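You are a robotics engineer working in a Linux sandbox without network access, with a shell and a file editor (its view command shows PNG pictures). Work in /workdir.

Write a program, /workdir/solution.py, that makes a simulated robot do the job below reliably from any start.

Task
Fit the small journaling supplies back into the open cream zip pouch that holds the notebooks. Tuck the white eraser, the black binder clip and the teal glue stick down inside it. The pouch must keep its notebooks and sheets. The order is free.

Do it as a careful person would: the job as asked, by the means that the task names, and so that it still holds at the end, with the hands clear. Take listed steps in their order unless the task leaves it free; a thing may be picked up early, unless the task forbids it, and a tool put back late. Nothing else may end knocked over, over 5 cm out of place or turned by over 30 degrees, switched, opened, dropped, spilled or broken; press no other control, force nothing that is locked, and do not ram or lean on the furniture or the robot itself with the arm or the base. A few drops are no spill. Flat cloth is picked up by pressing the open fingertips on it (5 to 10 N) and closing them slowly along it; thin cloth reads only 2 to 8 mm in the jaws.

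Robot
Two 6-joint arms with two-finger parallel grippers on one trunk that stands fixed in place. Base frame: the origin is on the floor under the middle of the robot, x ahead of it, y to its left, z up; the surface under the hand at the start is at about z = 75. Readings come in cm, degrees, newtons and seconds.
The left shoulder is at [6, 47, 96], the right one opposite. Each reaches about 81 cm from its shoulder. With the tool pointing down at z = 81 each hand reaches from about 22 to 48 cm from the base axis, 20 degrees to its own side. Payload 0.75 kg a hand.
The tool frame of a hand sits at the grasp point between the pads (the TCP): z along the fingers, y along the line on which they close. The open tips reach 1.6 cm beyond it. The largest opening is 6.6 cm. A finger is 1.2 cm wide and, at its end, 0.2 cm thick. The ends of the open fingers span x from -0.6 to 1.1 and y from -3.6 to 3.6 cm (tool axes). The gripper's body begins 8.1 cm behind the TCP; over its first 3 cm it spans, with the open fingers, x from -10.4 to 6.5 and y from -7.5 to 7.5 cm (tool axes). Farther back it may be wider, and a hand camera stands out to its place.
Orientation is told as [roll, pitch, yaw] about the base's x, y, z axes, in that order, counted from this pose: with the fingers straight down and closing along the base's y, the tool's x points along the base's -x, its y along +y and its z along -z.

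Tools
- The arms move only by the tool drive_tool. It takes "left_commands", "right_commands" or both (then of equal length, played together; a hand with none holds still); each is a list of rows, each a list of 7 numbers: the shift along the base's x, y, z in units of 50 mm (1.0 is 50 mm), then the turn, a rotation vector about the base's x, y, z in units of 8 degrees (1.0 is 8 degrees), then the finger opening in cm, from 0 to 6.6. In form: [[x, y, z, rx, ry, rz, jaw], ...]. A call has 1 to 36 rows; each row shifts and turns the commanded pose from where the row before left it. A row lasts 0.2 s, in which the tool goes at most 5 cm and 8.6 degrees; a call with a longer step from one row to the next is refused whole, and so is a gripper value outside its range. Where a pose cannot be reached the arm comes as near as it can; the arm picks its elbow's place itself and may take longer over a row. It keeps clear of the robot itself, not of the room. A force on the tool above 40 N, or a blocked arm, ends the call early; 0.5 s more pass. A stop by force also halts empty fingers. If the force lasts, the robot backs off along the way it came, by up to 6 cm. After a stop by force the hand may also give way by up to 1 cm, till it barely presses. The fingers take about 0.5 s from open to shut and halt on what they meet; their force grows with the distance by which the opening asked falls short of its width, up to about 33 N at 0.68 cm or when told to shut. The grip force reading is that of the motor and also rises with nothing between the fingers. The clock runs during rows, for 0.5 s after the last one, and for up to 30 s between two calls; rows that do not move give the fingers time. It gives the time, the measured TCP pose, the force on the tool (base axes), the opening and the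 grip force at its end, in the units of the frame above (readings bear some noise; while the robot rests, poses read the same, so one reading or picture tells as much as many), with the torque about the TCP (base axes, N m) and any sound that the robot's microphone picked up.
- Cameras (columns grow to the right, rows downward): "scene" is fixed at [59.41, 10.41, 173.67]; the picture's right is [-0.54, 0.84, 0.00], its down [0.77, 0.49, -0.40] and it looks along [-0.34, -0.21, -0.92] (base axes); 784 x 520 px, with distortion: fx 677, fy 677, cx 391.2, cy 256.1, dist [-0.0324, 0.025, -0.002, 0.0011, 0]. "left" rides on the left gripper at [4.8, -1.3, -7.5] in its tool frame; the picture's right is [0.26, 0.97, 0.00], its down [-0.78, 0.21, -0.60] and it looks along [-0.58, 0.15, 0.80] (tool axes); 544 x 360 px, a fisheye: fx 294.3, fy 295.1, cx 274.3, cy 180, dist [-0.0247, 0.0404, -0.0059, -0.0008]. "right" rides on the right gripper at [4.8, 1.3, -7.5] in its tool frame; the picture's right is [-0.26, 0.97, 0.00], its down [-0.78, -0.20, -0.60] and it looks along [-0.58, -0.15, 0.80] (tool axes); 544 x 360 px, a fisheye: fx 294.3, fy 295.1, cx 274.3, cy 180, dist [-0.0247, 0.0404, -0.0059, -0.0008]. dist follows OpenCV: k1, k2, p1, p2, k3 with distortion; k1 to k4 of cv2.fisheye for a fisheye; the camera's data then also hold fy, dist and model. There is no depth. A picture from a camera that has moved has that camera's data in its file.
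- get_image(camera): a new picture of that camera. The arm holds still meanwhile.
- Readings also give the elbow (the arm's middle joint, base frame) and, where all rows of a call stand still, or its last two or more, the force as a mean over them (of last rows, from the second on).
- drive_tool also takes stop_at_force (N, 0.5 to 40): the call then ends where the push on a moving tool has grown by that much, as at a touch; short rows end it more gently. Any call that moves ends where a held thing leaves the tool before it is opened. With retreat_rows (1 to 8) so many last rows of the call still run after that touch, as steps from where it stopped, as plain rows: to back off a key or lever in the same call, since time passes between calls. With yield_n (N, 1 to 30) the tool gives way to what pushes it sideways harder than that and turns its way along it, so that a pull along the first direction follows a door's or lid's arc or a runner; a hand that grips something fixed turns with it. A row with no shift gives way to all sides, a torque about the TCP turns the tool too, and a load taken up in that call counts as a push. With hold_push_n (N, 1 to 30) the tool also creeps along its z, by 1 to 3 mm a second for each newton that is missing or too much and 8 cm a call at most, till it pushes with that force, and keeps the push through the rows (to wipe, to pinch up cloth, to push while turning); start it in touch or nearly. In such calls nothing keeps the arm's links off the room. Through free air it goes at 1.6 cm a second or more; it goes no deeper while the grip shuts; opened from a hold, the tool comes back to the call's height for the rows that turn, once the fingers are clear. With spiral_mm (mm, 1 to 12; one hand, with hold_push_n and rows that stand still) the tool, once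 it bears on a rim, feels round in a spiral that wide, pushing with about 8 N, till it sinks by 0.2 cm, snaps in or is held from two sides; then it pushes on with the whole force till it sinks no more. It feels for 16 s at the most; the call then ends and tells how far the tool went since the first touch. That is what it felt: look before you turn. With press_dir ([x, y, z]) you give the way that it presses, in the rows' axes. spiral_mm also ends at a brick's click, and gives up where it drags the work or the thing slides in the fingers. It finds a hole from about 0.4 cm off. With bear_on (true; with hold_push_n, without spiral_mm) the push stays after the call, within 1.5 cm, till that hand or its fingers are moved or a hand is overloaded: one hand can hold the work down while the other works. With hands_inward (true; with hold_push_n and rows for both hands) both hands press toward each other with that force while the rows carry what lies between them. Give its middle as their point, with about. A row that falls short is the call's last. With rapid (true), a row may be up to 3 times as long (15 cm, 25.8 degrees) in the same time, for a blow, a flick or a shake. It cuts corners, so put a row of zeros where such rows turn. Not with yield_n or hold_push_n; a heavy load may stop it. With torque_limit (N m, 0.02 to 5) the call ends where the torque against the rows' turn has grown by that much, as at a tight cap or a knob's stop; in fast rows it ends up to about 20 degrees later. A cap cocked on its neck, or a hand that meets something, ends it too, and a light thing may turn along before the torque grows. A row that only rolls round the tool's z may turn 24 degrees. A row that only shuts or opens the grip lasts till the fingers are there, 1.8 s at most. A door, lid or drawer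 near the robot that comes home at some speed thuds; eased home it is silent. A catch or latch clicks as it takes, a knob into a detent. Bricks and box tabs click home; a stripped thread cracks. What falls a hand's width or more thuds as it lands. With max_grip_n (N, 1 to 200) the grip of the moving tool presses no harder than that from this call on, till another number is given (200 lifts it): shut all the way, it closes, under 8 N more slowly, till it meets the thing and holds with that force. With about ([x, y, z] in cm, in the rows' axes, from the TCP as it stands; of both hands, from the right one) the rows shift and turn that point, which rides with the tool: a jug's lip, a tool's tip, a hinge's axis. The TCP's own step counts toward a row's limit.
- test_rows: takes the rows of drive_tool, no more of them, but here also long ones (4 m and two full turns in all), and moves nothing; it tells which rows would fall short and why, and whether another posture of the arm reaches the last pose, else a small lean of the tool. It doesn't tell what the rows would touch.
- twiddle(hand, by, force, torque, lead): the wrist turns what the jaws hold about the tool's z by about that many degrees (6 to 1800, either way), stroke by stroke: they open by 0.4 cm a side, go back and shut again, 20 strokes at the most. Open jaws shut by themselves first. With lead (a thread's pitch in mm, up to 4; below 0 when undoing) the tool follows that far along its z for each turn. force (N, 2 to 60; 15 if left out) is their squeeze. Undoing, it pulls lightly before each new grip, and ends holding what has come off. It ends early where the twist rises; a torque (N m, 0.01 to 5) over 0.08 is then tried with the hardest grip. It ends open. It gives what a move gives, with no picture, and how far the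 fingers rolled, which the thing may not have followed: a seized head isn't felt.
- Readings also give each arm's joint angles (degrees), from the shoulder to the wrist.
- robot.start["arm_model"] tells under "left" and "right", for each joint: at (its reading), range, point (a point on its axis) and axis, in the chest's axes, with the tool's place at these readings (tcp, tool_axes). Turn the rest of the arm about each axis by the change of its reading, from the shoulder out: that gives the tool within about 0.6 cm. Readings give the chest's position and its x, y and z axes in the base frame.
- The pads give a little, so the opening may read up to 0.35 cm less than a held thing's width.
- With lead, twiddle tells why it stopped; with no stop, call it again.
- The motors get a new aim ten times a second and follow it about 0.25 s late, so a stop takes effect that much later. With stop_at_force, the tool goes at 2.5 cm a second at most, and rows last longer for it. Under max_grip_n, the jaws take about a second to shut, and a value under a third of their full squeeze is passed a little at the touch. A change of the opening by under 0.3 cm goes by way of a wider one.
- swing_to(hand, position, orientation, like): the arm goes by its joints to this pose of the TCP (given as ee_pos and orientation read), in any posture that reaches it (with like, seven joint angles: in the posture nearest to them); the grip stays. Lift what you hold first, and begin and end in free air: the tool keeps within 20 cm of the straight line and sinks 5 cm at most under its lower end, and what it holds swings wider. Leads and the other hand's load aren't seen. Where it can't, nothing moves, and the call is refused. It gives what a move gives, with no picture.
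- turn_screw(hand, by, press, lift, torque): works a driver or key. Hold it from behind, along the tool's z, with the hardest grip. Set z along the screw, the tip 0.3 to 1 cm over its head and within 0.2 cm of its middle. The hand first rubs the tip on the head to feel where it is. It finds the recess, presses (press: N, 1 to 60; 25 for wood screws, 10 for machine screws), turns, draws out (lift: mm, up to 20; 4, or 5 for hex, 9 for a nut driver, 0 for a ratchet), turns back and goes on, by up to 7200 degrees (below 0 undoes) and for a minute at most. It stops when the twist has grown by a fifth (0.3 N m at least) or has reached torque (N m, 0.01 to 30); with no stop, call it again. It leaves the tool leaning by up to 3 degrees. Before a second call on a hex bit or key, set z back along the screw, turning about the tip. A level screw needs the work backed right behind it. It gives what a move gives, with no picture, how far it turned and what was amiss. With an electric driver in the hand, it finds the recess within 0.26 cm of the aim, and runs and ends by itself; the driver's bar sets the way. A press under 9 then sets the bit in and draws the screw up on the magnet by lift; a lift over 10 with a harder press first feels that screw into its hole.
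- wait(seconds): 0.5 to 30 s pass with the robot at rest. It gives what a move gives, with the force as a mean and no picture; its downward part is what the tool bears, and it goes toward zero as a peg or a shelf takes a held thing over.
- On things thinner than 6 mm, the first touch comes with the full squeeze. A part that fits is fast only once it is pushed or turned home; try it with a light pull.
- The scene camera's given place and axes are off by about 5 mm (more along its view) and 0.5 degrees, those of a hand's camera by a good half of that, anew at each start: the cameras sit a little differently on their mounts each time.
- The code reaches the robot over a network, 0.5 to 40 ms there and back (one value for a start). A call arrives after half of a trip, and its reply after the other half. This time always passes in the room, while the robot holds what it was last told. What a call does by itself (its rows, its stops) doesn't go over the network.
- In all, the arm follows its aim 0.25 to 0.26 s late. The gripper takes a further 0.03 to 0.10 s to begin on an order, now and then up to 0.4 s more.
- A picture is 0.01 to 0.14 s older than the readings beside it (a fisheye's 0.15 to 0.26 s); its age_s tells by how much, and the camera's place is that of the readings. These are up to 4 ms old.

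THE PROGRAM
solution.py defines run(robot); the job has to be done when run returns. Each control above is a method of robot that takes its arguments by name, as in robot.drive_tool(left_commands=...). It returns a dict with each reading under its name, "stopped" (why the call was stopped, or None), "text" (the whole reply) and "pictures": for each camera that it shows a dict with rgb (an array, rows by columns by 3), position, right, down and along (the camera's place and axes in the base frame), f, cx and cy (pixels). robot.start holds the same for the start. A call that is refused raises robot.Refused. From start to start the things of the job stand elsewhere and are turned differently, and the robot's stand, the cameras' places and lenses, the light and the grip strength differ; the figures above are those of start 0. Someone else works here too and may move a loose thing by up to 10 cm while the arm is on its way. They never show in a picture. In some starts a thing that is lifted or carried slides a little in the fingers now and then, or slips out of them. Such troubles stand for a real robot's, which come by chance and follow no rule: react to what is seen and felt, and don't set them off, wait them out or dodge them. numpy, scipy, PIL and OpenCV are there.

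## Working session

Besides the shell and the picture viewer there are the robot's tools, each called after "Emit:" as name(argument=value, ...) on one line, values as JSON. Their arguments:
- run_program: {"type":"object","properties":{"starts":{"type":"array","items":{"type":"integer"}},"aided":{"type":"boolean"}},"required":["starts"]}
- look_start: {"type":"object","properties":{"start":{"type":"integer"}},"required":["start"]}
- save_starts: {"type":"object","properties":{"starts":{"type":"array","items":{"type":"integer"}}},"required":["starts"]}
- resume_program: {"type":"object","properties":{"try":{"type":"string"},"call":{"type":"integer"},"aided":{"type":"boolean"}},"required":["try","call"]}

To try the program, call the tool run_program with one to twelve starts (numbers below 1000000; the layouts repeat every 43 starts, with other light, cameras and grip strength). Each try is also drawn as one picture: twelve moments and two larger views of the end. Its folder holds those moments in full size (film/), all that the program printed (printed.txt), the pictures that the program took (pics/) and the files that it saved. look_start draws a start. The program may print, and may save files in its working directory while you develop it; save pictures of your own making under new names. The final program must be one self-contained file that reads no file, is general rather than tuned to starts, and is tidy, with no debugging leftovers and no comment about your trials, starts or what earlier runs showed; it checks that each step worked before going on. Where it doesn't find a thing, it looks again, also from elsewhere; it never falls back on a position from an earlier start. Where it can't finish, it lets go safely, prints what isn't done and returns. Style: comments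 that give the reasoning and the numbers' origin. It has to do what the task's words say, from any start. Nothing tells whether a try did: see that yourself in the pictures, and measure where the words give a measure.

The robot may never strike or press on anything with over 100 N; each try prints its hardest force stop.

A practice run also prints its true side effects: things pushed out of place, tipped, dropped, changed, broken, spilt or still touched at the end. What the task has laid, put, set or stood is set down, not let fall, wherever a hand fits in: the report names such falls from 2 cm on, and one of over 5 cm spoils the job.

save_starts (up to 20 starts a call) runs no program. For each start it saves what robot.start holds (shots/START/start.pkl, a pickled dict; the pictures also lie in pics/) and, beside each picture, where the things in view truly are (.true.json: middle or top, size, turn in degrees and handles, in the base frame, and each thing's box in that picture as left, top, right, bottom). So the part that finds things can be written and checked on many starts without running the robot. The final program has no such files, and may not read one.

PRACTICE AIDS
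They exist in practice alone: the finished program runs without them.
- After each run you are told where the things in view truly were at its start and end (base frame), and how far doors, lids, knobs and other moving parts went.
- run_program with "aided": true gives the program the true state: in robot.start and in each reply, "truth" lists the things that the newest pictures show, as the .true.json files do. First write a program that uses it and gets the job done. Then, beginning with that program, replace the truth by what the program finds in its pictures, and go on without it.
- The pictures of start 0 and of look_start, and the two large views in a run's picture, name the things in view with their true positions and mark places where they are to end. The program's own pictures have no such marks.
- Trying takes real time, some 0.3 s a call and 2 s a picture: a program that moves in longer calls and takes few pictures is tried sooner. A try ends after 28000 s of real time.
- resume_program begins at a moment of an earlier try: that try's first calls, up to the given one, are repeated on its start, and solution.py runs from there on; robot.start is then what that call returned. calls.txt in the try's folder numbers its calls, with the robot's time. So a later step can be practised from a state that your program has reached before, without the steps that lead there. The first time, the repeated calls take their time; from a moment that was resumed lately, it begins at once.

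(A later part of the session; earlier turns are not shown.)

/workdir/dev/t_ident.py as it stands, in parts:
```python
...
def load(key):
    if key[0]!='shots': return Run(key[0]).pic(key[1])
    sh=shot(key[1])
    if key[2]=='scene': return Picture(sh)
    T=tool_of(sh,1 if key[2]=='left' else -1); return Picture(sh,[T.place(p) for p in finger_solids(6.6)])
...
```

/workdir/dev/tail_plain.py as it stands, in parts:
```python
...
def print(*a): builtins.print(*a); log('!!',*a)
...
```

```bash
cd /workdir && cat parts/50_job.py | head -520
```

```text
# ---------------------------------------------------------------- grasps

class Trouble(Exception):
    """A step did not work; the job tidies up and tries again."""


class Impasse(Trouble):
    """Trouble that another try is unlikely to cure."""


def standing(pose):
    return abs(pose.axes[2, 0]) > 0.7


def on_edge(supply, pose):
    return supply is ERASER and abs(pose.axes[2, 1]) > 0.9


def same_all_round(supply, pose):
    return supply is GLUE and standing(pose)


def agree(supply, one, other):
    """Whether two cameras tell the same pose, given their errors. The eraser's ends are alike."""
    angle = angle_between(one.axes[:, 0], other.axes[:, 0])
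    return np.linalg.norm(one.origin - other.origin) < 4 and (angle < 20 or supply is ERASER and angle > 160)


class Grasp:
    """A way to take a thing: the tool's pose, the opening, and how awkward it is."""

    def __init__(self, pose, opening, cost, back):
        self.pose, self.opening, self.cost = pose, opening, cost
        self.back = back    # from the grasp to where the approach begins


def grasps(supply, pose, for_pouch):
    """The grasps of a thing at this pose.

    The gaps in the pouch are slits, so each thing has to go in end first, hanging below the
    fingers. One that lies is taken at its near end with the hand tilted by about 40 degrees;
    rolled over and tilted by 50, the hand then holds it upright and its camera looks down.
    Grasps that are not for the pouch only serve to move a thing to a better place."""
    length = supply.size[0]
    if standing(pose):
        headings = range(0, 360, 10) if supply is GLUE else bearing(pose.axes[:, 1]) + np.array([76, 90, 104, 256, 270, 284])
        # Tilted by 58 degrees, the hand reaches farther but hangs 4.3 cm below the pads.
        tilts = [(50, 0)] + ([(58, 3)] * (supply is GLUE) if for_pouch else [(20, 2), (0, 2)])
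        for heading, (tilt, cost) in product(headings, tilts):
            # 1 cm below the top the pads lie on the cap's straight side, and stay above the rim later.
            tcp = pose.origin + (length / 2 - 1.0) * UP + 0.05 * level(heading)
            yield Grasp(Pose(tcp, hand_axes(heading, tilt, tilt > 45)), OPEN, cost, 6 * UP)
        return
    if for_pouch and on_edge(supply, pose):    # held by its broad faces, it would stand across the slit
        return
    width = supply.extent(pose.axes, level(pose.heading + 90))
    if for_pouch:    # the glue stick by its cap, past the rounded end; the clip by its spine, so the thin handles lead
        end = length / 2 - (0.6 if supply is CLIP else 1.25)    # any nearer the end, a long thing works its way out
        holds = [(0, -end)] + [(180, end)] * (supply is ERASER)
        tilts, leans, skews = ((38, 0), (32, 3)), [0], (0, -14, 14)
    else:
        holds = list(product((0, 180), [-1.8] if supply is CLIP else [0, -1.8, 1.8]))
        tilts, leans = ((15, 0), (0, 1), (30, 1), (-15, 3)), (0, -12, 12)
        skews = (0, -14, 14) + (-30, 30) * (supply is not CLIP)    # the jaws turn it square as they shut
    for (flip, along), (tilt, cost), skew, lean, spare in product(holds, tilts, skews, leans, (3.8, 2.0)):
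        heading, opening = pose.heading + flip + skew, min(OPEN, width + spare)
        axes = turn(level(heading) * lean) @ hand_axes(heading, tilt)
        tcp = pose.place([along, 0, 0]) - axes @ [0.35, 0, 1.0]    # the middle of the pads' last 1.2 cm
        tips = grid_points([-0.2, 1.0], [-opening / 2, opening / 2], [1.6]) @ axes.T
        yield Grasp(Pose(at_height(tcp, TABLE + 0.1 - tips[:, 2].min()), axes), opening,
                    cost + abs(skew) / (2 if for_pouch else 4) + abs(lean) + 3 * (3.8 - spare) + abs(along) * (not for_pouch),
                    5 * UP - level(heading) * max(tilt, 0) / 12)    # so that the camera keeps the thing in view


class Load:
    """A thing in the jaws; its pose is in tool axes."""

    def __init__(self, supply, pose):
        self.supply, self.pose = supply, pose
        self.corners = pose.place(supply.corners)
        self.down = pose.axes[:, 0] * np.sign(pose.axes[:, 0] @ pose.origin)
        self.foot = pose.origin + self.down * supply.size[0] / 2
        # How the hand has to tilt, and to lean sideways, for the thing to hang upright.
        self.tilt, self.lean = bearing([self.down[2], -self.down[0]]), np.degrees(np.arcsin(self.down[1]))


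# ---------------------------------------------------------------- the job

POUCH_QUALITY = 0.3    # the least that its rim gets in a clear view
WELL_IN = 35    # the table's edge can lie as far out as x = 21, with a gap to the floor behind it
# Where to look from above when the scene camera gives no lead: each look takes in 25 by 30 cm.
SURVEY = [np.array([x, y, TABLE + 1]) for x, y in product((30, 48), (0, -22, 22, -40, 40))]

# Where the foot of each thing enters the mouth, and where it then goes down, in the pouch's frame.
# The notebooks fill the middle. The glue stick fits the gap between their near ends (x = -7.2)
# and the beak; on the way it passes over a tab that stands 0.6 cm proud. The flat things fit
# between the notebooks (y = -2.3) and the loose sheets along the right wall, which give way
# when the foot pushes them from inside. A foot higher than -0.3 would pass over the rim.
# The eraser enters over the middle of the yellow notebook: if it took its height from the grey
# one, 0.45 cm lower, it would drag the wall along and make the whole pouch lean.
ROUTES = {GLUE: np.array([(-5.2, 0.2, -0.6), (-8.25, 0.2, -1.05)]),
          ERASER: np.array([(2.2, 0.5, -1.2), (2.2, -3.3, -1.6)]),
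          CLIP: np.array([(-1.2, -0.3, -1.4), (-1.2, -2.8, -1.6)])}
HOP = 0.45    # the flat things cross the notebooks this far above them
HOVER = np.array([-4.5, 0.2, 1.3])    # with the foot here, a third of the rim shows past the fingers
# Once in its gap, a thing goes back toward the books by this much. The wall under the beak slopes
# inward, and the glue stick would drag it down; rubber clings to canvas; and a wall that the clip
# presses on flings it over.
SNUG = {GLUE: 0.6, ERASER: 0.3, CLIP: 0.4}
# The fingertips' way from over the yellow notebook to the right wall, 0.6 cm above the books.
STROKE = [(-1.8, 0.4, 1.0), (-1.8, 0.4, -1.05), (-1.8, -2.8, -1.05), (-1.8, -2.8, -1.6)]
FINGERTIP = np.array([-0.2, 0, 1.6])    # its lower edge, in tool axes


class Job:
    def __init__(self, robot):
        self.robot = robot
        self.arms = [Arm(robot, "left"), Arm(robot, "right")]
        self.pouch, self.pouch_missing = None, False
        self.upright = None    # the pouch as it was first seen
        self.left_out = list(ROUTES)
        self.on_table = {}    # supply: the pose at which it was last seen
        self.failed_grasps, self.moved = [], []
        self.hangings = {}    # kept, since they take long to work out
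        self.scene = None
        self.random = np.random.default_rng(0)

    # ------------------------------------------------------------ finding

    def look_at_scene(self):
        for arm in self.arms:
            if not arm.load:
                arm.park()
        self.scene = Picture(self.robot.get_image(camera="scene")["pictures"]["scene"])

    def look_down(self, spot):
        """A picture of this spot from as close as a hand can safely get.

        It looks aslant by some 25 degrees, since the lamp is mirrored in what lies right below,
        and each time from another side, in case something was in the way."""
        choices = []
        free = [arm for arm in self.arms if not arm.load]
        for arm, swivel, (tilt, camera_up) in product(free, range(-90, 91, 30), ((0, False), (50, True))):
            axes = hand_axes(bearing(spot - arm.shoulder) + swivel, tilt, camera_up)
            pose = Pose(UP * (CLEAR_HEIGHT - arm.lowest(Pose(np.zeros(3), axes))), axes)
            camera = pose @ arm.mount
            ray = camera.axes @ [0, -0.25, 1]    # the fingers hide the picture's lower half
            ray *= (spot[2] - camera.origin[2]) / ray[2]
            pose = pose.shifted(spot - camera.origin - ray)
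            if arm.ease(pose) > 0 and pose.origin[0] > 15:
                effort = np.abs(arm.inverse(pose) - arm.q).max() / 60 + abs(swivel) / 60 - min(arm.ease(pose), 15) / 5
                choices.append((effort + self.random.uniform(0, 2), arm, pose))
        if choices:
            _, arm, pose = min(choices, key=lambda choice: choice[0])
            arm.jaw = OPEN
            self.travel(arm, pose)
            return arm.look()

    def find_pouch(self):
        pictures = chain([self.scene], (self.look_down(at_height(spot + 10 * AHEAD, RIM)) for spot in SURVEY[5:]))
        for picture in filter(None, pictures):
            found = search(picture, POUCH_SHAPE, POUCH_REST, 2, 3000)
            if self.pouch:    # once its mouth is bent, it may match as well the wrong way round
                found = [seen for seen in found if abs(wrap(seen.pose.heading - self.pouch.heading)) < 110]
                found.append(refit(picture, POUCH_SHAPE, self.pouch, 0.5, 0.1, 0.1, 2))
            seen = max(found, key=lambda seen: seen.quality)
            self.pouch_missing = seen.quality < POUCH_QUALITY
            if not self.pouch_missing:
                self.pouch = Pose.upright(at_height(seen.pose.origin, RIM), seen.pose.heading)
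                self.upright = self.upright or self.pouch
                return
        raise Impasse("the pouch is not to be seen")

    def candidates(self, picture, supply, expected=()):
        """Sightings of a supply, the best first, set level on the table. Not in or on the pouch.

        Next to glare or to the robot's grey plate a thing has no relief; where it is expected it needs none."""
        found = []
        for rank, rest in enumerate(supply.rests):
            for seen in search(picture, supply.shape, rest, 2 if rank else 5):
                ray = seen.pose.origin - picture.camera.origin
                spot = picture.camera.origin + ray * (rest.origin[2] - picture.camera.origin[2]) / ray[2]
                spin = 0 if same_all_round(supply, rest) else (seen.pose @ rest.inverse()).heading
                seen.pose = Pose.upright(at_height(spot, 0), spin) @ rest
                seen.quality -= 0.08 * (supply is ERASER and rank == 1)    # flat or on edge, it looks much the same
                if any(agree(supply, pose, seen.pose) for pose in expected):
                    seen.relief = max(seen.relief, 0.4)
                sight = np.linspace(spot, spot + ray * (BOOKS - spot[2]) / ray[2], 8)
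                if (min(block.distance(spot) for block in [PLATFORM, *pouch_blocks(self.pouch)]) > 0.5
                        and pouch_blocks(self.pouch)[0].distance(sight) > -0.3
                        and min(np.linalg.norm(spot - arm.shoulder) for arm in self.arms) < 76):
                    found.append(seen)
        return sorted(filter(supply.likely, found), key=lambda seen: -seen.quality - seen.relief / 2)

    def glare(self):
        """Where the lamp's reflection blinds the scene camera."""
        ground = grid_points(np.arange(20, 60), np.arange(-35, 35), [TABLE]).reshape(40, 70, 3)
        brightness = cv2.blur(sample(self.scene.rgb, self.scene.pixels(ground)).min(-1), (7, 7))
        return ground.reshape(-1, 3)[brightness.argmax()]

    def locate(self, supply, only_near=None):
        """The supply's pose on the table, or None. only_near is a place in the pouch's frame.

        Leads come from the scene camera; only a hand's close look is believed."""
        self.look_at_scene()
        self.find_pouch()
        from_scene = self.candidates(self.scene, supply)
        sure = [seen.pose for seen in from_scene[:1] if supply.certain(seen)]
        leads = [pose.origin for pose in sure]
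        if only_near:
            leads.append(self.pouch.place(only_near))
        else:
            leads += [pose.origin for other, pose in self.on_table.items() if other is supply]
            leads += [self.glare(), *(seen.pose.origin for seen in from_scene[:3]), *SURVEY]
        visited = []
        while leads and len(visited) < 18:
            spot = leads.pop(0)
            if sum(np.linalg.norm((spot - other)[:2]) < 5 for other in visited) > 1:
                continue
            visited.append(spot)
            picture = self.look_down(spot)
            for seen in self.candidates(picture, supply, sure)[:1] if picture else []:
                agrees = any(agree(supply, pose, seen.pose) for pose in sure)
                if (agrees or supply.certain(seen)) and np.linalg.norm((seen.pose.origin - spot)[:2]) < 10:
                    self.on_table = {other: self.sharpened(other, near.pose) for other in self.left_out if other is not supply
                                     for near in self.candidates(picture, other)[:1] if other.certain(near)}
                    return self.sharpened(supply, seen.pose)
                leads.insert(0, seen.pose.origin)
        return None

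    def sharpened(self, supply, pose):
        """A hand's camera places a thing up to 3 cm off; the scene camera, if it shows it, half that."""
        seen = fit(self.scene, supply.shape, pose, np.diag([1.4, 1.4, 0.1]), [3 * UP])
        return Pose(at_height(seen.pose.origin, pose.origin[2]), pose.axes) if supply.certain(seen) else pose

    # ------------------------------------------------------------ planning

    def clearance(self, points):
        things = [Block(pose, -supply.size / 2, supply.size / 2) for supply, pose in self.on_table.items()]
        return min(block.distance(points) for block in [PLATFORM, *pouch_blocks(self.pouch), *things])

    def comfort(self, arm, grasp):
        """How much room the joints and the hand have all along the approach; None if too little."""
        start = grasp.pose.shifted(grasp.back)
        ease = min(arm.ease(grasp.pose), arm.ease(start), arm.ease(arm.raised(start)) + 6)
        if ease < 3:
            return None
        outline = np.vstack([HAND_BODY, finger_points(grasp.opening)])
        swept = np.vstack([grasp.pose.shifted(shift).place(outline) for shift in (0, grasp.back / 2, grasp.back, 4 * UP)])
        room = self.clearance(swept)
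        cramped = max(0, 1.6 - PLATFORM.distance(swept))    # within about 1 cm of its own plate the robot goes no farther
        # From one side the window's glare may hide a thing that shows well from another.
        failures = sum(alike(failed, grasp.pose, 3, 25) for failed in self.failed_grasps)
        return min(ease, 15) + 8 * min(room, 2.5) - 20 * cramped - grasp.cost - 13 * failures if room > 0.6 else None

    def hanging(self, arm, load):
        """(merit up to 0, tool axes) for holding the load over the pouch; None where the arm cannot.

        The round thing has to hang upright but may face any way, best aslant, where the fingers
        leave most of the mouth in view. The flat ones have to face the wall but may slant along
        it, which brings the wrist up to 6 cm nearer. That matters: with the elbow under 30 degrees,
< truncated lines 264-270 >
... slant, steeper in product(swivels, slants, (0, 5)):
            heading = self.pouch.heading - arm.side * (best_heading + swivel)
            axes = (turn(inward * slant) @ turn(level(heading) * load.lean)
                    @ hand_axes(heading, np.clip(load.tilt, 42, 60) + steeper, True))
            poses = [Pose(self.pouch.place(place) - axes @ load.foot, axes)
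                     for place in (HOVER + 2 * UP, at_height(entry, 1), at_height(spot, -6.5))]
            ease = min(map(arm.ease, [*poses, self.lookout(load, axes)]))
            elbow = min(arm.inverse(pose)[2] for pose in poses)
            if ease > 1 and elbow > 35:
                choices.append((min(ease - 12, 0) + min(elbow - 52, 0) / 2 - abs(swivel) * strictness - slant / 4 - steeper, axes))
        return max(choices, key=lambda choice: choice[0], default=None)

    def lookout(self, load, axes):
        """Short of the pouch by so much that its whole mouth shows above the fingers."""
        short = level(bearing(axes[:, 2])) * (10 if load.supply is GLUE else 8)
        return Pose(self.pouch.place([-1.5, 0, CLEAR_HEIGHT - RIM]) - short - axes @ load.foot, axes)

    def plans(self, supply, pose, for_pouch, plain=False):
        """(comfort, arm, grasp), the best first."""
        found = []
        for arm, grasp in product(self.arms, grasps(supply, pose, for_pouch)):
            if plain and grasp.cost > 3:
                continue
            load = Load(supply, grasp.pose.inverse() @ pose)
            key = self.pouch, arm, supply, round(load.tilt / 3)
            if for_pouch and key not in self.hangings:
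                self.hangings[key] = self.hanging(arm, load)
            hanging = self.hangings[key] if for_pouch else [0]
            if hanging and (comfort := self.comfort(arm, grasp)) is not None:
                found.append((comfort + hanging[0], arm, grasp))
        return sorted(found, key=lambda plan: -plan[0])

    def free_spots(self, near):
        """Bare table in front of the robot, where the scene picture shows no sharp edge; nearest first."""
        disc = grid_points(np.arange(-4.5, 5, 0.3), np.arange(-4.5, 5, 0.3), [0]).reshape(32, 32, 3)
        sharpness = np.linalg.norm(self.scene.layer(1.5)[1][..., :2], axis=-1)
        spots = [at_height(near, TABLE), *grid_points(range(27, 44, 4), range(-24, 25, 6), [TABLE])]
        costs = [np.linalg.norm((spot - near)[:2]) / 4 + 150 * (sample(sharpness, self.scene.pixels(spot + disc)) > 0.6).mean()
                 * (np.linalg.norm((spot - near)[:2]) > 3) for spot in spots]
        return [spots[index] for index in np.argsort(costs) if self.clearance(spots[index] + 0.5 * UP) > 6.5]

    def plan_move(self, supply, pose):
        """A grasp, and a pose to set the thing down at from which it can be taken for the pouch.

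        An eraser on edge is rolled by 40 degrees, past the 29 at which it topples onto its face."""
        rolls = (40, -40) if on_edge(supply, pose) else [0]
        moves = self.plans(supply, pose, False)
        moves = [plan for arm in self.arms for flip in (True, False)
                 for plan in [plan for plan in moves if plan[1] is arm and (plan[2].pose.axes[:, 1] @ pose.axes[:, 1] > 0) == flip][:2]]
        best = None
        for rank, spot in enumerate(self.free_spots(pose.origin)):
            for spin, roll in product(range(0, 360, 360 if same_all_round(supply, pose) else 30), rolls):
                target = Pose(at_height(spot, pose.origin[2]), turn(UP * spin) @ pose.axes @ turn(AHEAD * roll))
                for comfort, arm, grasp in moves:
                    there = target @ pose.inverse() @ grasp.pose
                    if roll and there.place(HAND_BODY)[:, 2].min() < TABLE + 2:
                        continue
                    after = self.comfort(arm, Grasp(there, grasp.opening, 0, 4 * UP))
                    if after is not None and (plans := self.plans(supply, target, True, plain=True)):
                        merit = comfort + after + 2 * plans[0][0] - rank / 2 - max(0, WELL_IN - spot[0])
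                        if not best or merit > best[0]:
                            best = merit, arm, grasp, there
            if best and rank > 8:
                break
        return best[1:] if best else None

    # ------------------------------------------------------------ handling

    def travel(self, arm, goal):
        for other in self.arms:
            if other is not arm:
                other.park()
        arrived = any(arm.swing(arm.inverse(arm.raised(goal))) for _ in range(3)) and arm.line(goal, step=2)
        self.check_grip(arm)
        if not arrived:
            raise Trouble("the arm was stopped on its way")

    def check_grip(self, arm):
        if arm.load and arm.gap < 0.6:
            arm.load = None
            raise Trouble("it slipped out of the fingers")

    def take(self, supply, pose, arm, grasp):
        """Close in under the hand's camera, which errs just as the fingers do, and grip."""
        grip = pose.inverse() @ grasp.pose
        self.failed_grasps.append(grasp.pose)    # until the jaws hold it
        arm.jaw = grasp.opening
        self.travel(arm, grasp.pose.shifted(grasp.back))
        planned = pose.origin
        # Once it is found, little is asked: close up, the hand shades it; bare table gets under 0.1.
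        for share, doubt, least in ((0.4, 1.5, 0.75 * supply.quality), (0, 0.5, 0.22), (0, 0.3, 0.22)):
            picture, doubts = arm.look(), (doubt, doubt, 1 + doubt, 1 + 4 * doubt, 6000)
            seen = refit(picture, supply.shape, pose, *doubts)
            # With the wrist 8 degrees off, a thing shows 5 cm from its place.
            if seen.quality < least or np.linalg.norm(seen.pose.origin - planned) > 6.5:
                raise Trouble("it is no longer where it was")
            if supply is CLIP and share and grip.axes[0, 2] > 0.4:    # from behind, its handles show plainly
                if refit(picture, supply.shape, seen.pose @ CLIP_REVERSED, *doubts).quality > seen.quality - 0.05:
                    raise Trouble("it may lie the other way round")
            pose = seen.pose
            goal = (pose @ grip).shifted(share * grasp.back)
            if arm.miss(goal) > 0.3 and not arm.line(goal, step=1.0 if share else 0.4):
                raise Trouble("the fingers met something")
        if not standing(pose):    # the camera's mount may be 0.5 cm off, half the eraser's height
            arm.bob(-0.8, give=0.3)
        arm.set_jaws(0)
        held = arm.pose.inverse() @ pose
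        # The jaws draw it to their middle and turn it square to the pads.
        square = np.argmax(np.abs(held.axes[1]))
        twist = np.cross(held.axes[:, square] * np.sign(held.axes[1, square]), LEFT) if supply is not GLUE else held.axes[1, 0] * np.cross(LEFT, held.axes[:, 0])
        held = Pose(held.origin * [1, 0, 1], turn(np.degrees(twist)) @ held.axes)
        width = supply.size[1 if supply is GLUE else square]
        if not width - 0.65 < arm.gap < width + 0.25:    # the pads give by up to 0.35 cm
            raise Trouble("the grip is not sound")
        arm.load, arm.source = Load(supply, held), arm.pose
        self.failed_grasps.pop()
        self.lift(arm)

    def lift(self, arm):
        """Off the table and, if there is room, in from its edge before the hand goes any higher."""
        outline = arm.pose.place(np.vstack([HAND_BODY, finger_points(arm.gap), arm.load.corners])) + 3 * UP
        shift = 0 * AHEAD
        while (arm.pose.place(arm.load.pose.origin) + shift)[0] < WELL_IN:
            if self.clearance(outline + shift + AHEAD) < 0.6 or arm.ease(arm.pose.shifted(shift + AHEAD + 3 * UP)) < 0:
                break
            shift += AHEAD
        arm.line(arm.pose.shifted(1.5 * UP), arm.pose.shifted(3 * UP + shift), step=1)
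        self.check_grip(arm)

    def let_go(self, arm):
        """Open just enough to free the thing, and draw back along the fingers."""
        arm.load = None
        arm.set_jaws(min(OPEN, arm.gap + 0.9))
        back = -arm.pose.axes[:, 2]
        arm.line(arm.pose.shifted(2 * back + UP), arm.pose.shifted(3 * back + 5 * UP), step=1)
        arm.jaw = OPEN

    def set_down(self, arm, goal):
        self.travel(arm, goal.shifted(2 * UP))
        arm.line(goal.shifted(-2 * UP), step=0.5, give=0.6)
        self.let_go(arm)

    def fetch(self, supply):
        """The arm that now holds the supply ready for the pouch, or None if it only moved it."""
        if not (pose := self.locate(supply)):
            raise Impasse("it is not to be seen")
        direct = self.plans(supply, pose, True)
        good_enough = 12 - 10 * self.moved.count(supply)    # of 35 for the most comfortable grasp
        move = None if direct and direct[0][0] > good_enough else self.plan_move(supply, pose)
        if move:
            arm, grasp, there = move
            self.take(supply, pose, arm, grasp)
            self.set_down(arm, there)
            self.moved.append(supply)
            return None
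        if not direct:
            raise Impasse("no hand can get at it")
        _, arm, grasp = direct[0]
        self.take(supply, pose, arm, grasp)
        return arm

    def check_load(self, arm, picture):
        """It may have slid or turned in the jaws: see where it is now.

        It shows nearly end on, so a fit from one start may lose its far end behind the near one.
        Of the glossy clip too little shows to tell a turn; between the flat pads it hardly turns."""
        self.check_grip(arm)
        load, supply, axes, picture = arm.load, arm.load.supply, arm.pose.axes.T, picture.unmasked()
        swings = [(0, 0)] if supply is CLIP else product(range(-10, 11, 5), range(-8, 9, 4) if supply is GLUE else [0])
        guesses = [Pose(np.zeros(3), turn(LEFT * tilt + np.cross(load.down, LEFT) * lean)) @ load.pose for tilt, lean in swings]
        doubts = axes * [[0.4], [0.2], [0.4]], axes * {GLUE: [[2], [3], [2]], ERASER: [[1], [3], [1]], CLIP: 1}[supply]

        def merit(seen):
            # The round cap alone matches nearly as well as the whole stick, so a turn has to be earned.
            turned = angle_between((arm.pose @ load.pose).axes[:, 0], seen.pose.axes[:, 0])
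            return (seen.quality - 0.7 * supply.quality) * seen.length - 0.06 * turned * (supply is GLUE)

        seen = max((fit(picture, supply.held_shape, arm.pose @ guess, *doubts, 2000) for guess in guesses), key=merit)
        if seen.quality > 0.75 * supply.quality:
            arm.load = Load(supply, arm.pose.inverse() @ seen.pose)

    def better_view(self, arm, picture, pouch):
        """The hand's pose, a little shifted, from which the most of the rim shows."""
        room = cv2.distanceTransform(np.pad(np.uint8(picture.free[1:-1, 1:-1]), 1), cv2.DIST_L2, 3)
        shifts = grid_points(range(-6, 7), range(-6, 7), (0, 2))
        pixels = picture.pixels(pouch.place([*RIM_LEFT, *RIM_RIGHT]) - shifts[:, None])
        merits = np.minimum(sample(room, pixels) / 10, 1).mean(1) - 0.015 * np.linalg.norm(shifts, axis=1)
        poses = (arm.pose.shifted(shift) for shift in shifts[np.argsort(-merits)])
        return next((pose for pose in poses if arm.ease(pose) > 0), arm.pose)

    def reckon(self, arm, seen):
        """The pouch's pose in this arm's own reckoning, which is some degrees and centimetres off.

        The seen tilt, and most of the turn, is the wrist's error. It is undone about the load's
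        foot, whose place in the pouch's frame the picture tells truly."""
        foot = arm.pose.place(arm.load.foot)
        heading = self.pouch.heading + 0.3 * wrap(seen.pose.heading - self.pouch.heading)
        return Pose.upright(foot - turn(UP * heading) @ seen.pose.local(foot), heading)

    def sight_pouch(self, arm):
        """Bring the load over the mouth. Gives the tool's axes for the way in, and the pouch's pose."""
        for attempt in range(4):
            if not (hanging := self.hanging(arm, arm.load)):
                raise Impasse("the pouch is out of this arm's reach")
            axes = hanging[1]
            self.travel(arm, self.lookout(arm.load, axes))
            picture = arm.look()
            seen = refit(picture, POUCH_SHAPE, self.pouch, 1.3, 0.8, 2.5, 2.5, 8000)
            if seen.in_view < 0.9:
                arm.line(self.better_view(arm, picture, seen.pose), step=2)
                seen = refit(arm.look(), POUCH_SHAPE, seen.pose, 0.6, 0.6, 2, 2, 8000)
            if seen.quality > POUCH_QUALITY and seen.in_view > 0.6:
                # The arm's error changes by a centimetre on the way there, so look once more.
                hover = Pose(self.reckon(arm, seen).place(HOVER) - axes @ arm.load.foot, axes)
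                arm.line(hover.shifted(2 * UP), hover, step=1.5)
                picture = arm.look()
                assumed = arm.load.down
                self.check_load(arm, picture)
                if angle_between(arm.load.down, assumed) > 7 and attempt == 0:
                    continue
                # The mouth is all parallel lines, so a fit from one start may settle on the wrong ones.
                guesses = (seen.pose.shifted(seen.pose.axes[:, 1] * across) for across in (-1, 0, 1))
                seen = max((fit(picture, POUCH_SHAPE, guess, 0.7 * np.eye(3), np.diag([1.5, 1.5, 2]), 5000) for guess in guesses),
                           key=lambda seen: seen.quality * max(seen.in_view, 0.3) - 0.15 * seen.in_view)
                # Quality is marked down where under 30 % shows; a flat load hides the sharpest part.
                if seen.quality > POUCH_QUALITY * np.clip(seen.in_view / 0.3, 0.5, 1) * (1.1 if arm.load.supply is GLUE else 0.7):
                    return axes, self.reckon(arm, seen)
            self.look_at_scene()
            self.find_pouch()
        raise Trouble("the pouch does not show clearly")

    def straighten(self, arm):
        """If the mouth has only gone sideways, the pouch leans, and a push from above would upset it.
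        Nudge it upright from outside with the load's foot."""
        along, lean, _ = self.upright.local(self.pouch.origin)
        if 2 < abs(lean) < 7 and abs(along) < 1.5:
            axes, pouch = self.sight_pouch(arm)
            clear, wall = 6.5 * np.sign(lean), 3.6 * np.sign(lean)
            for y, z in ((clear, 1.3), (clear, -4), (wall - lean, -4), (clear - lean, -3), (clear - lean, 2)):
                arm.creep(Pose(pouch.place([-1, y, z]) - axes @ arm.load.foot, axes))
            self.pouch = self.upright

    def tuck(self, arm):
        """Lead the load's foot into the mouth, across the tops of the books, and down beside them."""
        supply = arm.load.supply
        entry, spot = ROUTES[supply]
        onward = level(bearing(spot - entry))
        axes, pouch = self.sight_pouch(arm)

        def foot_at(place):
            return Pose(pouch.place(place) - axes @ arm.load.foot, axes)
```

```bash
cd /workdir && sed -n 518,660p parts/50_job.py; sed -n 258,275p parts/50_job.py
```

```text
        def foot_at(place):
            return Pose(pouch.place(place) - axes @ arm.load.foot, axes)

        def foot():
            return pouch.local(arm.pose.place(arm.load.foot))

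        arm.creep(foot_at(at_height(entry, 0.7)))
        # The picture tells the height only to about 1 cm, so the foot feels for the books; in free air
        # a sticking shoulder lags by up to 0.9 cm. What the picture got wrong lies along the line of sight.
        touched = not arm.bob(entry[2] - HOP - 2.8 - foot()[2], give=0.85)
        error = foot()[2] - (entry[2] - HOP)
        if not touched or abs(error) > 1.9:
            raise Trouble("the notebooks are not where they seemed")
        sight = axes @ (arm.load.foot - arm.mount.origin)
        pouch = pouch.shifted(sight * error / sight[2])
        arm.hop(HOP)
        for _ in range(5):
            self.check_grip(arm)
            arm.creep(foot_at(spot))
            if arm.bob(min(spot[2], -1.2) - 1.6 - foot()[2], give=0.5):
                break
            spot = at_height(spot + 0.4 * onward, min(foot()[2] + HOP, -0.8))
            arm.hop(HOP)
        else:
            arm.creep(foot_at(at_height(entry, -0.6)))
            raise Trouble("it finds no gap")
        hang = (axes @ arm.load.foot)[2]
        if supply is GLUE:
            for attempt in range(3):
                back = spot - SNUG[GLUE] * (1 + attempt / 2) * onward
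                arm.line(foot_at(at_height(back, min(-3.6, foot()[2]))), step=0.7)
                arm.line(foot_at(at_height(back, 0.5 - 0.3 * attempt + hang)), step=0.6, give=1.1)
                if foot()[2] > -5:    # less than half in, it would fall over
                    raise Trouble("it meets something in the gap")
                if self.sinks(arm):
                    break
                arm.set_jaws(0)
        else:
            arm.line(foot_at(at_height(spot - SNUG[supply] * onward, -0.5 + hang)), step=0.4, give=0.9)
            # The clip's thick body may stay wedged at the rim, and would turn aside if the jaws felt for it.
            if supply is CLIP or not self.sinks(arm):
                self.poke(arm)
        self.let_go(arm)
        for _ in range(2 * (supply is CLIP)):
            if self.clip_on_books():
                self.stroke(arm, [Pose(pouch.place(place) - axes @ FINGERTIP, axes) for place in STROKE])
            else:
                break

    def sinks(self, arm):
        """Open the jaws, and feel whether the load has slid down out of them."""
        width = arm.gap
        arm.set_jaws(width + 0.9)
        arm.set_jaws(max(0, width - 0.9))
        return arm.gap < max(0.6, width - 0.5)

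    def poke(self, arm):
        """Push a thing that the rim has caught on down, with the fingertips on its top."""
        arm.set_jaws(arm.gap + 0.9)
        arm.bob(3)
        arm.set_jaws(0.8)
        arm.bob(-3, give=0.8)

    def clip_on_books(self):
        """Whether the clip's black body has fallen over the pale top of the notebook beside the yellow one."""
        self.look_at_scene()
        self.find_pouch()
        mouth = grid_points(np.arange(-5.5, 3, 0.2), np.arange(-30, 20) / 10, [BOOKS - RIM]).reshape(-1, 50, 3)
        colours = sample(self.scene.layer(0.8)[0], self.scene.pixels(self.pouch.place(mouth)))
        yellow = cv2.blur(colours @ YELLOW, (11, 21))[:, 15:].argmax(1) + 15
        brightness = colours[np.arange(len(mouth)), yellow - 13].mean(1)
        return np.ptp(np.percentile(brightness, [20, 80])) > 0.38    # shadows make up to 0.24, the clip 0.5 or more

    def stroke(self, arm, poses):
        """Sweep the clip off the books with the closed fingertips, so that it drops into its gap."""
        above, start, end, pressed = poses
        arm.jaw = 1.2
        self.travel(arm, above)
        arm.creep(above)
        if not arm.bob((start.origin - arm.pose.origin)[2], give=0.6):
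            arm.hop(HOP)
        arm.creep(end)
        arm.bob((pressed.origin - arm.pose.origin)[2], give=0.8)
        arm.bob(4)

    def confirm(self, supply):
        """The glue stick's cap has to show in the beak. The flat things sink out of sight,
        so they count as in when they do not show on the table, nor beside their way in."""
        if supply is GLUE:
            self.look_at_scene()
            self.find_pouch()
            beak = grid_points(np.arange(-9.5, -6.5, 0.2), np.arange(-1, 1.5, 0.2), [0])
            if (sample(self.scene.layer(0.8)[0], self.scene.pixels(self.pouch.place(beak))[None]) @ TEAL > 0.5).mean() < 0.03:
                raise Trouble("its cap does not show in the pouch")
        elif self.locate(supply, only_near=(ROUTES[supply][0, 0], -8, TABLE + 1 - RIM)):
            raise Trouble("it went down outside the pouch")

    def recover(self):
        for arm in self.arms:
            if not arm.load and arm.jaw < OPEN:
                arm.set_jaws(min(OPEN, max(arm.jaw, arm.gap + 1.5)))
            arm.rise()

    def stow(self, supply):
        """Try up to six times; then put back whatever is still held."""
        hopeless = 0
        for _ in range(6):
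            try:
                arm = next((arm for arm in self.arms if arm.load), None) or self.fetch(supply)
                if arm:
                    self.straighten(arm)
                    self.tuck(arm)
                    self.confirm(supply)
                    self.left_out.remove(supply)
                    return
            except (Trouble, self.robot.Refused) as trouble:
                print(f"{supply.name}: {trouble}")
                self.recover()
                hopeless += isinstance(trouble, Impasse)
                if hopeless == 2:
                    break
        for arm, _ in product(self.arms, range(3)):
            if arm.load:
                with suppress(Trouble, self.robot.Refused):
                    self.set_down(arm, arm.source)


def run(robot):
    job = Job(robot)
    # The glue stick goes first: once the others have pushed the notebooks about, its gap squeezes it out.
    # What fails gets a second round, when the others are out of its way.
    for supply in [GLUE, ERASER, CLIP] * 2:
        if supply in job.left_out and not job.pouch_missing:
            job.stow(supply)
    job.look_at_scene()
    names = ", ".join(supply.name for supply in job.left_out)
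    print(f"Not in the pouch: {names}." if names else "All three are in the pouch.")
    def hanging(self, arm, load):
        """(merit up to 0, tool axes) for holding the load over the pouch; None where the arm cannot.

        The round thing has to hang upright but may face any way, best aslant, where the fingers
        leave most of the mouth in view. The flat ones have to face the wall but may slant along
        it, which brings the wrist up to 6 cm nearer. That matters: with the elbow under 30 degrees,
        friction alone reads as a force stop, and the wrist's error grows well before that."""
        entry, spot = ROUTES[load.supply]
        best_heading, swivels, slants, strictness = ((55, range(-40, 45, 10), [0], 0.1) if load.supply is GLUE
                                                     else (88, (0, -8, 8, -16), (0, 6, 12, 18), 0.4))
        inward = self.pouch.axes[:, 1] * np.sign(self.pouch.local(arm.shoulder)[0])
        choices = []
        for swivel, slant, steeper in product(swivels, slants, (0, 5)):
            heading = self.pouch.heading - arm.side * (best_heading + swivel)
            axes = (turn(inward * slant) @ turn(level(heading) * load.lean)
                    @ hand_axes(heading, np.clip(load.tilt, 42, 60) + steeper, True))
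            poses = [Pose(self.pouch.place(place) - axes @ load.foot, axes)
                     for place in (HOVER + 2 * UP, at_height(entry, 1), at_height(spot, -6.5))]
```

```bash
cd /workdir && cat parts/20_arm.py; head -30 parts/10_geometry.py; cat parts/17_things.py
```

```text
# ---------------------------------------------------------------- the arms

OPEN = 6.6
CLEAR_HEIGHT = RIM + 3    # a hand may truly be 2 cm lower than read
# The hand's body in tool axes is a cross: the finger rail, a big bracket toward -x, the camera
# toward +x, and the wrist behind them. Extents from the robot's data sheet and the scene picture.
HAND_BODY = np.vstack([
    grid_points([-3.5, 0, 3], np.linspace(-7.5, 7.5, 9), [-8.1, -11]),
    grid_points([-10.4, -8, -6], [-2.6, 0, 2.6], [-8.6, -12]),
    grid_points([4, 6.4], [-2.4, 0, 2.4], [-7.2, -9]),
    grid_points([-3.5, 0, 3.5], [-3.5, 0, 3.5], [-15, -20])])


def finger_points(gap):
    """Outline of the two fingers, which thicken from 0.2 cm at the tip to 4 cm at the rail."""
    return np.array([(x, side * y, 1.6 - 9.7 * t) for t in np.linspace(0, 1, 8) for side in (-1, 1)
                     for y in (gap / 2, gap / 2 + 0.2 + 4 * t) for x in (-0.6 - t, 1.1 + t)])


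def finger_solids(gap):
    """What hides the camera's view: each finger's wedge, and the round cover at its root."""
    wedge = [(x, y, z) for z, xs, ys in ((1.7, (-0.2, 1.0), (0, 0.3)), (-4.5, (-1.3, 1.9), (0, 3.2))) for x in xs for y in ys]
    cover = [(0.4 + 2.1 * np.cos(a), y, -5.2 + 2.1 * np.sin(a)) for a in np.arange(12) * np.pi / 6 for y in (0.3, 4.2)]
    return [(np.array(part) + [0, gap / 2, 0]) * [1, side, 1] for part in (wedge, cover) for side in (-1, 1)]


class Arm:
    """One arm: closed-form kinematics, and moves that make up for its soft, sticking joints."""

    JOINTS = [0, 1, 3, 4, 5, 6]    # of the seven readings, the third is no real joint
    # Folded over the robot's own plate: out of the scene camera's view and of the other arm's way.
    PARKED = np.array([100.0, -32, 118, 0, 94, 0])

    def __init__(self, robot, name):
        self.robot, self.name = robot, name
        self.side = 1 if name == "left" else -1
        model = robot.start["arm_model"][name]
        _, shoulder, _, elbow, _, wrist, _ = np.array(model["point"])
        self.shoulder = shoulder + robot.start["chest position"]
        self.upper, self.fore = np.linalg.norm(elbow - shoulder), np.linalg.norm(wrist - elbow)
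        self.hand = np.linalg.norm(model["tcp"] - wrist)
        outward = level(-self.side * model["at"][0])
        self.crank = bearing([(elbow - shoulder)[2], (elbow - shoulder) @ outward]) - model["at"][1]
        self.limits = np.array(model["range"])[self.JOINTS].T
        self.jaw = OPEN
        self.read(robot.start)
        self.commanded, self.lead = self.pose, np.zeros(6)
        self.mount = self.pose.inverse() @ Picture(robot.start["pictures"][name]).camera
        self.load = self.source = None    # what it holds, and the pose at which it took it

    def look(self):
        parts = finger_solids(self.gap) + ([self.load.corners] if self.load else [])
        return Picture(self.robot.get_image(camera=self.name)["pictures"][self.name], map(self.pose.place, parts))

    def lowest(self, pose):
        """Height of the lowest point of the hand, and of what it holds, at this pose."""
        return pose.place(np.vstack([HAND_BODY, finger_points(self.jaw), *([self.load.corners] if self.load else [])]))[:, 2].min()

    def raised(self, pose):
        return pose.shifted(UP * max(0, CLEAR_HEIGHT - self.lowest(pose)))

    def forward(self, q):
        base = turn(-UP * self.side * q[0])
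        fore = base @ turn(LEFT * (q[1] + q[2]))
        axes = fore @ turn(-UP * self.side * q[3]) @ turn(LEFT * q[4]) @ turn(-UP * self.side * q[5])
        upper = base @ turn(LEFT * (q[1] + self.crank))
        return Pose(self.shoulder + self.upper * upper[:, 2] + self.fore * fore[:, 2] + self.hand * axes[:, 2], axes)

    def inverse(self, pose):
        """Joint angles with the elbow up and the wrist bent forward; an arm too short stretches."""
        wrist = pose.origin - self.hand * pose.axes[:, 2] - self.shoulder
        cosine = (wrist @ wrist - self.upper ** 2 - self.fore ** 2) / (2 * self.upper * self.fore)
        bend = np.arccos(np.clip(cosine, -1, 1))
        upper = (bearing([wrist[2], np.hypot(*wrist[:2])])
                 - bearing([self.upper + self.fore * np.cos(bend), self.fore * np.sin(bend)]))
        fore = upper + np.degrees(bend)
        rest = (turn(UP * bearing(wrist)) @ turn(LEFT * fore)).T @ pose.axes
        return np.array([-self.side * bearing(wrist), upper - self.crank, fore - upper + self.crank,
                         -self.side * bearing(rest[:, 2]), np.degrees(np.arccos(np.clip(rest[2, 2], -1, 1))),
                         -self.side * bearing([-rest[2, 0], rest[2, 1]])])

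    def ease(self, pose):
        """Degrees left before a joint limit, a straight elbow or a straight wrist; below 0 out of reach."""
        q = self.inverse(pose)
        return min((q - self.limits[0]).min() - 3, (self.limits[1] - q).min() - 3, q[2] - self.crank - 12, q[4] - 10)

    def read(self, reply):
        self.reply = reply
        axes = Rotation.from_euler("xyz", reply[self.name + "_orientation"], degrees=True).as_matrix()
        self.pose = Pose(reply[self.name + "_ee_pos"], axes @ FINGERS_DOWN)
        self.q = self.inverse(self.pose)
        self.gap = reply[self.name + "_finger_gap"]

    def play(self, pose):
        """How far each joint trails its command while it moves: friction, more with a long lever."""
        lever = (np.hypot(*(pose.origin - self.shoulder)[:2]) - 50) / 20
        return np.array([0.17, 1.15 + 0.18 * lever, 0.32, 0.2, 0.28, 0.24])

    def aim(self, q, lead):
        """The pose to command for these angles. The elbow follows a fifth of the shoulder's lead by itself."""
        return self.forward(q + lead - [0, 0, 0.2 * lead[1], 0, 0, 0])

    def rows_to(self, pose):
        """Rows of drive_tool (5 cm, 8 degrees a unit) that take the command on to this pose."""
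        shift, spin = pose.origin - self.commanded.origin, turn_between(self.commanded.axes, pose.axes)
        count = int(max(1, np.ceil(np.linalg.norm(shift) / 4.9), np.ceil(np.linalg.norm(spin) / 8.4)))
        self.commanded = pose
        return [[*map(float, shift / 5 / count), *map(float, spin / 8 / count), float(self.jaw)]] * count

    def drive(self, rows, **options):
        for first in range(0, len(rows), 36):
            self.read(self.robot.drive_tool(**{self.name + "_commands": rows[first:first + 36]}, **options))
            if self.reply["stopped"]:    # a stop resets the command to where the tool is
                self.commanded, self.lead = self.pose, np.zeros(6)
                return False
        return True

    def follow(self, path, give=None):
        """Go through these joint angles, each joint commanded ahead by its play. False if stopped.

        With give, it feels its way down: the force reading is mostly friction, but the soft arm
        falls behind by 1 cm for about 6.5 N. It stops, and eases off, once that lag has grown by give."""
        model = self.aim(self.q, self.lead)
        # What the command holds beyond the play is the sag under gravity: keep it.
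        sag, twist = self.commanded.origin - model.origin, model.axes.T @ self.commanded.axes
        start, last, lead, run, rows, lags, arrived = self.q, self.q, self.lead, np.zeros(6), [], [], True
        for q in [*path, path[-1]]:
            step, last = q - last, q
            run = np.where(run * step >= 0, run + step, step)
            lead = np.where(np.abs(run) > 0.12, np.sign(run) * self.play(self.forward(q)), lead)
            ahead = self.aim(q, lead)
            rows += self.rows_to(Pose(ahead.origin + sag, ahead.axes @ twist))
            if give:
                if not self.drive(rows):
                    return False
                lags.append(self.pose.origin[2] - self.forward(q).origin[2])
                rows, arrived = [], lags[-1] < min(0.25, np.median(lags)) + give
                if not arrived:
                    rows = self.rows_to(self.commanded.shifted(UP * lags[-1]))
                    break
        if not self.drive(rows):
            return False
        play = self.play(self.pose)
        self.lead = np.where(np.abs(self.q - start) > 0.25, np.sign(lead) * play,
                             np.clip(lead + last - self.q, -play, play))
        return arrived

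    def line(self, *goals, step=3.0, give=None):
        """Straight lines through the goals, step cm in each row of 0.2 s."""
        path, here = [], self.pose
        for goal in goals:
            shift, spin = goal.origin - here.origin, turn_between(here.axes, goal.axes)
            count = int(max(1, np.ceil(np.linalg.norm(shift) / step), np.ceil(np.linalg.norm(spin) / 7)))
            path += [self.inverse(Pose(here.origin + shift * k / count, turn(spin * k / count) @ here.axes))
                     for k in range(1, count + 1)]
            here = goal
        return self.follow(path, give)

    def miss(self, goal):
        return np.linalg.norm(self.pose.origin - goal.origin)

    def creep(self, goal):
        """A line in legs of 1 cm, each set out afresh from the reading, so that errors do not add up."""
        start = self.pose.origin
        for share in np.linspace(0, 1, int(self.miss(goal)) + 2)[1:]:
            leg = Pose(start + (goal.origin - start) * share, goal.axes)
            if not self.line(leg, step=0.4):    # in a stretched arm, friction alone can read as 40 N
                self.line(leg, step=0.25)

    def bob(self, rise, give=None):
        """Up or down by the shoulder alone. With the other joints at rest the lag is steady to
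        0.1 cm, so a light touch shows, and nothing scrapes sideways on what is touched."""
        lever = np.hypot(*(self.pose.origin - self.shoulder)[:2])
        heights = np.linspace(0, rise, int(abs(rise) / 0.2) + 2)[1:]
        return self.follow([self.q - [0, np.degrees(height / lever), 0, 0, 0, 0] for height in heights], give)

    def hop(self, rise):
        """Up by most of this, however much the shoulder sticks as it reverses."""
        height = self.pose.origin[2] + rise
        for _ in range(3):
            if (lack := height - self.pose.origin[2]) > rise / 3:
                self.bob(lack)

    def joint_path(self, goal):
        """Even steps in joint space, each short enough for one row."""
        probe = [self.forward(q) for q in np.linspace(self.q, goal, 13)]
        rows = np.cumsum([0] + [max(np.linalg.norm(b.origin - a.origin) / 4.2,
                                    np.linalg.norm(turn_between(a.axes, b.axes)) / 7.6, 1e-3)
                                for a, b in zip(probe, probe[1:])])
        shares = np.interp(np.linspace(0, rows[-1], int(rows[-1]) + 2)[1:], rows, np.linspace(0, 1, 13))
        return [self.q + (goal - self.q) * share for share in shares]

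    def rise(self):
        if self.lowest(self.pose) < CLEAR_HEIGHT - 1:
            self.line(self.raised(self.pose), step=2)

    def swing(self, goal):
        """Up, then through joint space to these angles, the way arched to keep the hand high."""
        self.rise()
        path = self.joint_path(goal)
        for index, q in enumerate(path[:-1]):
            pose = self.forward(q)
            # Raised by the shoulder joint alone, which cannot run into a limit of the wrist.
            lack = max(0, CLEAR_HEIGHT - self.lowest(pose)) / np.hypot(*(pose.origin - self.shoulder)[:2])
            path[index] = q - np.array([0, np.degrees(lack), 0, 0, 0, 0])
        return self.follow(path)

    def park(self):
        if np.abs(self.q - self.PARKED).max() > 5:
            self.swing(self.PARKED)

    def set_jaws(self, opening):
        """A stop by force halts the fingers too, so the order is given again."""
        self.jaw = opening
        return any(self.drive(self.rows_to(self.commanded)) for _ in range(3))

from contextlib import suppress
from copy import copy
from itertools import chain, product

import cv2
import numpy as np
from scipy.linalg import block_diag
from scipy.spatial import ConvexHull
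from scipy.spatial.transform import Rotation

# ---------------------------------------------------------------- geometry (cm, degrees)

AHEAD, LEFT, UP = np.eye(3)
FINGERS_DOWN = np.diag([-1.0, 1.0, -1.0])    # the tool's axes at orientation [0, 0, 0]
TABLE = 75.0


def turn(vector):
    """Rotation matrix of a rotation vector in degrees."""
    return cv2.Rodrigues(np.radians(np.asarray(vector, float)))[0]


def turn_between(old, new):
    return Rotation.from_matrix(new @ old.T).as_rotvec(degrees=True)


def angle_between(one, other):
    return np.degrees(np.arccos(np.clip(one @ other, -1, 1)))




# ---------------------------------------------------------------- the things

def barrel(*rings):
    return [(x, radius * np.cos(angle), radius * np.sin(angle)) for x, radius in rings for angle in np.arange(20) * np.pi / 10]


# A supply's frame sits in the middle of its bounding box. x runs along it, from the end that the
# jaws take to the foot that goes into the pouch first; y runs across the jaws.
# Between the black fingers, a white thing stands out by its brightness more than by its colour,
# and the cap's lit dome stands out from its shaded side.
DOME = (-4.85, 0.5), (-4.7, 1.0), (-4.35, 1.24)
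GLUE_SHAPE = Shape([Solid(barrel(*DOME, (-1.3, 1.24)), TEAL), Solid(barrel((-1.3, 1.17), (4.85, 1.17)), GREY)])
HELD_GLUE_SHAPE = Shape([Solid(barrel(*DOME), TEAL), Solid(barrel((-4.35, 1.15), (-1.3, 1.24)), TEAL),
                         Solid(barrel((-1.3, 1.17), (4.85, 1.17)), WHITE)])
ERASER_SHAPE, HELD_ERASER_SHAPE = (Shape([Solid(grid_points([-3.1, 3.1], [-1.08, 1.08], [-0.6, 0.57]), tone)])
                                   for tone in (GREY, (GREY + 2 * PALE) / 3))
CLIP_PROFILE = [(-2.65, 0.81), (-1.15, 0.81), (-0.65, 0), (-1.15, -0.81), (-2.65, -0.81)]
CLIP_WIRE = np.array([(-0.65, 1.1, 0), (-0.15, 0.55, 0), (2.1, 0.6, -0.1), (2.58, 0.28, -0.15)])
CLIP_SHAPE = Shape([Solid([(x, y, z) for x, z in CLIP_PROFILE for y in (-1.6, 1.6)], BLACK)],
                   polyline([*CLIP_WIRE, *(CLIP_WIRE * [1, -1, 1])[::-1]], PLAIN, 0.6))
CLIP_REVERSED = Pose.upright([-3.3, 0, 0], 180)    # with the body in the same place


class Supply:
    """size: along x, y, z. rests: the ways it can stand or lie, the usual one first.
    quality: the least that its outline gets in a clear view."""

    def __init__(self, name, shape, size, rests, quality, held_shape=None):
        self.name, self.shape, self.size, self.quality = name, shape, np.array(size), quality
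        self.held_shape = held_shape or shape
        self.rests = [Pose(UP * (TABLE + self.extent(turn(spin), UP) / 2), turn(spin)) for spin in rests]
        self.corners = grid_points(*np.outer(self.size, [-0.5, 0.5]))

    def extent(self, axes, direction):
        return np.abs(direction @ axes) @ self.size

    def certain(self, seen):
        return seen.in_view > 0.85 and seen.quality > self.quality and seen.relief > 0.3

    def likely(self, seen):
        return seen.quality > 0.75 * self.quality and seen.relief > 0.12


GLUE = Supply("glue stick", GLUE_SHAPE, (9.7, 2.45, 2.45), [LEFT * 90, UP * 0], 0.4, HELD_GLUE_SHAPE)
ERASER = Supply("eraser", ERASER_SHAPE, (6.2, 2.2, 1.2), [UP * 0, AHEAD * 90, LEFT * 90], 0.48, HELD_ERASER_SHAPE)
CLIP = Supply("binder clip", CLIP_SHAPE, (5.3, 3.2, 1.65), [UP * 0], 0.28)

# The pouch's frame sits in the middle of its mouth; x runs toward the zip's slider. The rim is
# a pale band 0.55 cm wide round the lens-shaped mouth; the yellow notebook marks the middle.
RIM, BOOKS = 87.5, 85.85    # heights of the rim and of the tallest notebook
RIM_X = [-10.6, -9, -7, -5, -2.5, 0, 2.5, 4.5, 6, 7.3, 8.7]
RIM_LEFT = np.transpose([RIM_X, [0.46, 0.99, 1.97, 2.54, 2.83, 2.97, 3.19, 3.26, 2.86, 1.84, 0.42], np.zeros(11)])
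RIM_RIGHT = np.transpose([RIM_X, [0.3, -0.27, -1.73, -2.66, -3.31, -3.6, -3.38, -2.78, -1.94, -0.91, 0.12], np.zeros(11)])


def band(line):
    """Both borders of the rim along one side, the inner one without the ends where the sides meet."""
    across = np.cross(np.gradient(line, axis=0), UP)
    across *= 0.28 / np.linalg.norm(across, axis=1, keepdims=True)
    return polyline(line + across, PALE, 0.8) + polyline((line - across)[-2:0:-1], PALE)


def bulge(middle, side, shift):
    """The canvas gives way round this x, on one side (1 left, -1 right) or on both (0)."""
    def bend(points):
        x, y, z = points.T
        return np.outer(np.exp(-((x - middle) / 4.5) ** 2) * (z > -1) * (side * (y - 0.3) >= 0), shift)
    return bend


POUCH_SHAPE = Shape(
    lines=band(RIM_RIGHT) + band(RIM_LEFT[::-1]) + polyline(
        [(x, y, BOOKS - RIM) for x, y in ((7, 0.72), (-7.2, 0.72), (-7.2, -0.55), (7, -0.55))], YELLOW, 0.7),
    bends=[bulge(-3.5, 1, 0.5 * LEFT), bulge(-3.5, -1, 0.6 * LEFT), bulge(2.5, 1, 0.3 * LEFT), bulge(2.5, -1, 0.4 * LEFT),
           bulge(-11, 0, 0.4 * AHEAD), bulge(-11, 0, 0.3 * LEFT)])
POUCH_REST = Pose.upright(UP * RIM, 0)


def pouch_blocks(pouch):
    """The body, and the narrow beak by which the rim overhangs it at the end without the slider."""
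    return [Block(pouch, [-9, -3.7, TABLE - RIM], [11.5, 3.7, 0.2]), Block(pouch, [-11.4, -1.6, -8], [-9, 1.6, 0.2])]
```

```bash
cd /workdir && python - <<'E'
import pickle
for s in (174,190,194):
    d=pickle.load(open(f'shots/{s}/start.pkl','rb'))
    print(s,[k for k in d if 'truth' in k], d['left_ee_pos'], d['right_ee_pos'])
E
ls shots/174 shots/174/pics; python - <<'E'
import json,glob
for s in (174,190,194):
    f=glob.glob(f'/workdir/shots/{s}/pics/*scene*.true.json')[0]
    j=json.load(open(f))
    j=j if isinstance(j,list) else j.get('things',j)
    print(s,[(t['name'],t['centre']) for t in j if t['name'] in('glue stick','eraser','binder clip','canvas zip pouch')])
E
```

```text
174 [] [38.04, 26.75, 106.41] [28.56, -4.81, 106.27]
190 [] [29.9, 19.03, 111.05] [28.64, -4.63, 106.22]
194 [] [30.02, 18.86, 111.67] [26.73, -11.29, 106.39]
shots/174:
pics
start.pkl

shots/174/pics:
000_left.json
000_left.png
000_left.true.json
000_right.json
000_right.png
000_right.true.json
000_scene.json
000_scene.png
000_scene.true.json
174 [('glue stick', [36.6, 18.6, 79.8]), ('canvas zip pouch', [62.1, -0.5, 80.8]), ('eraser', [22.7, 17.5, 75.6]), ('binder clip', [30.1, -13.0, 75.8])]
190 [('glue stick', [51.7, 25.0, 79.8]), ('canvas zip pouch', [62.1, -0.5, 80.8]), ('eraser', [27.0, 17.4, 75.6]), ('binder clip', [36.7, -15.1, 75.8])]
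194 [('glue stick', [26.8, 17.7, 79.8]), ('canvas zip pouch', [57.1, -5.5, 80.8]), ('eraser', [38.0, -8.5, 75.6]), ('binder clip', [27.7, 5.2, 75.8])]
```

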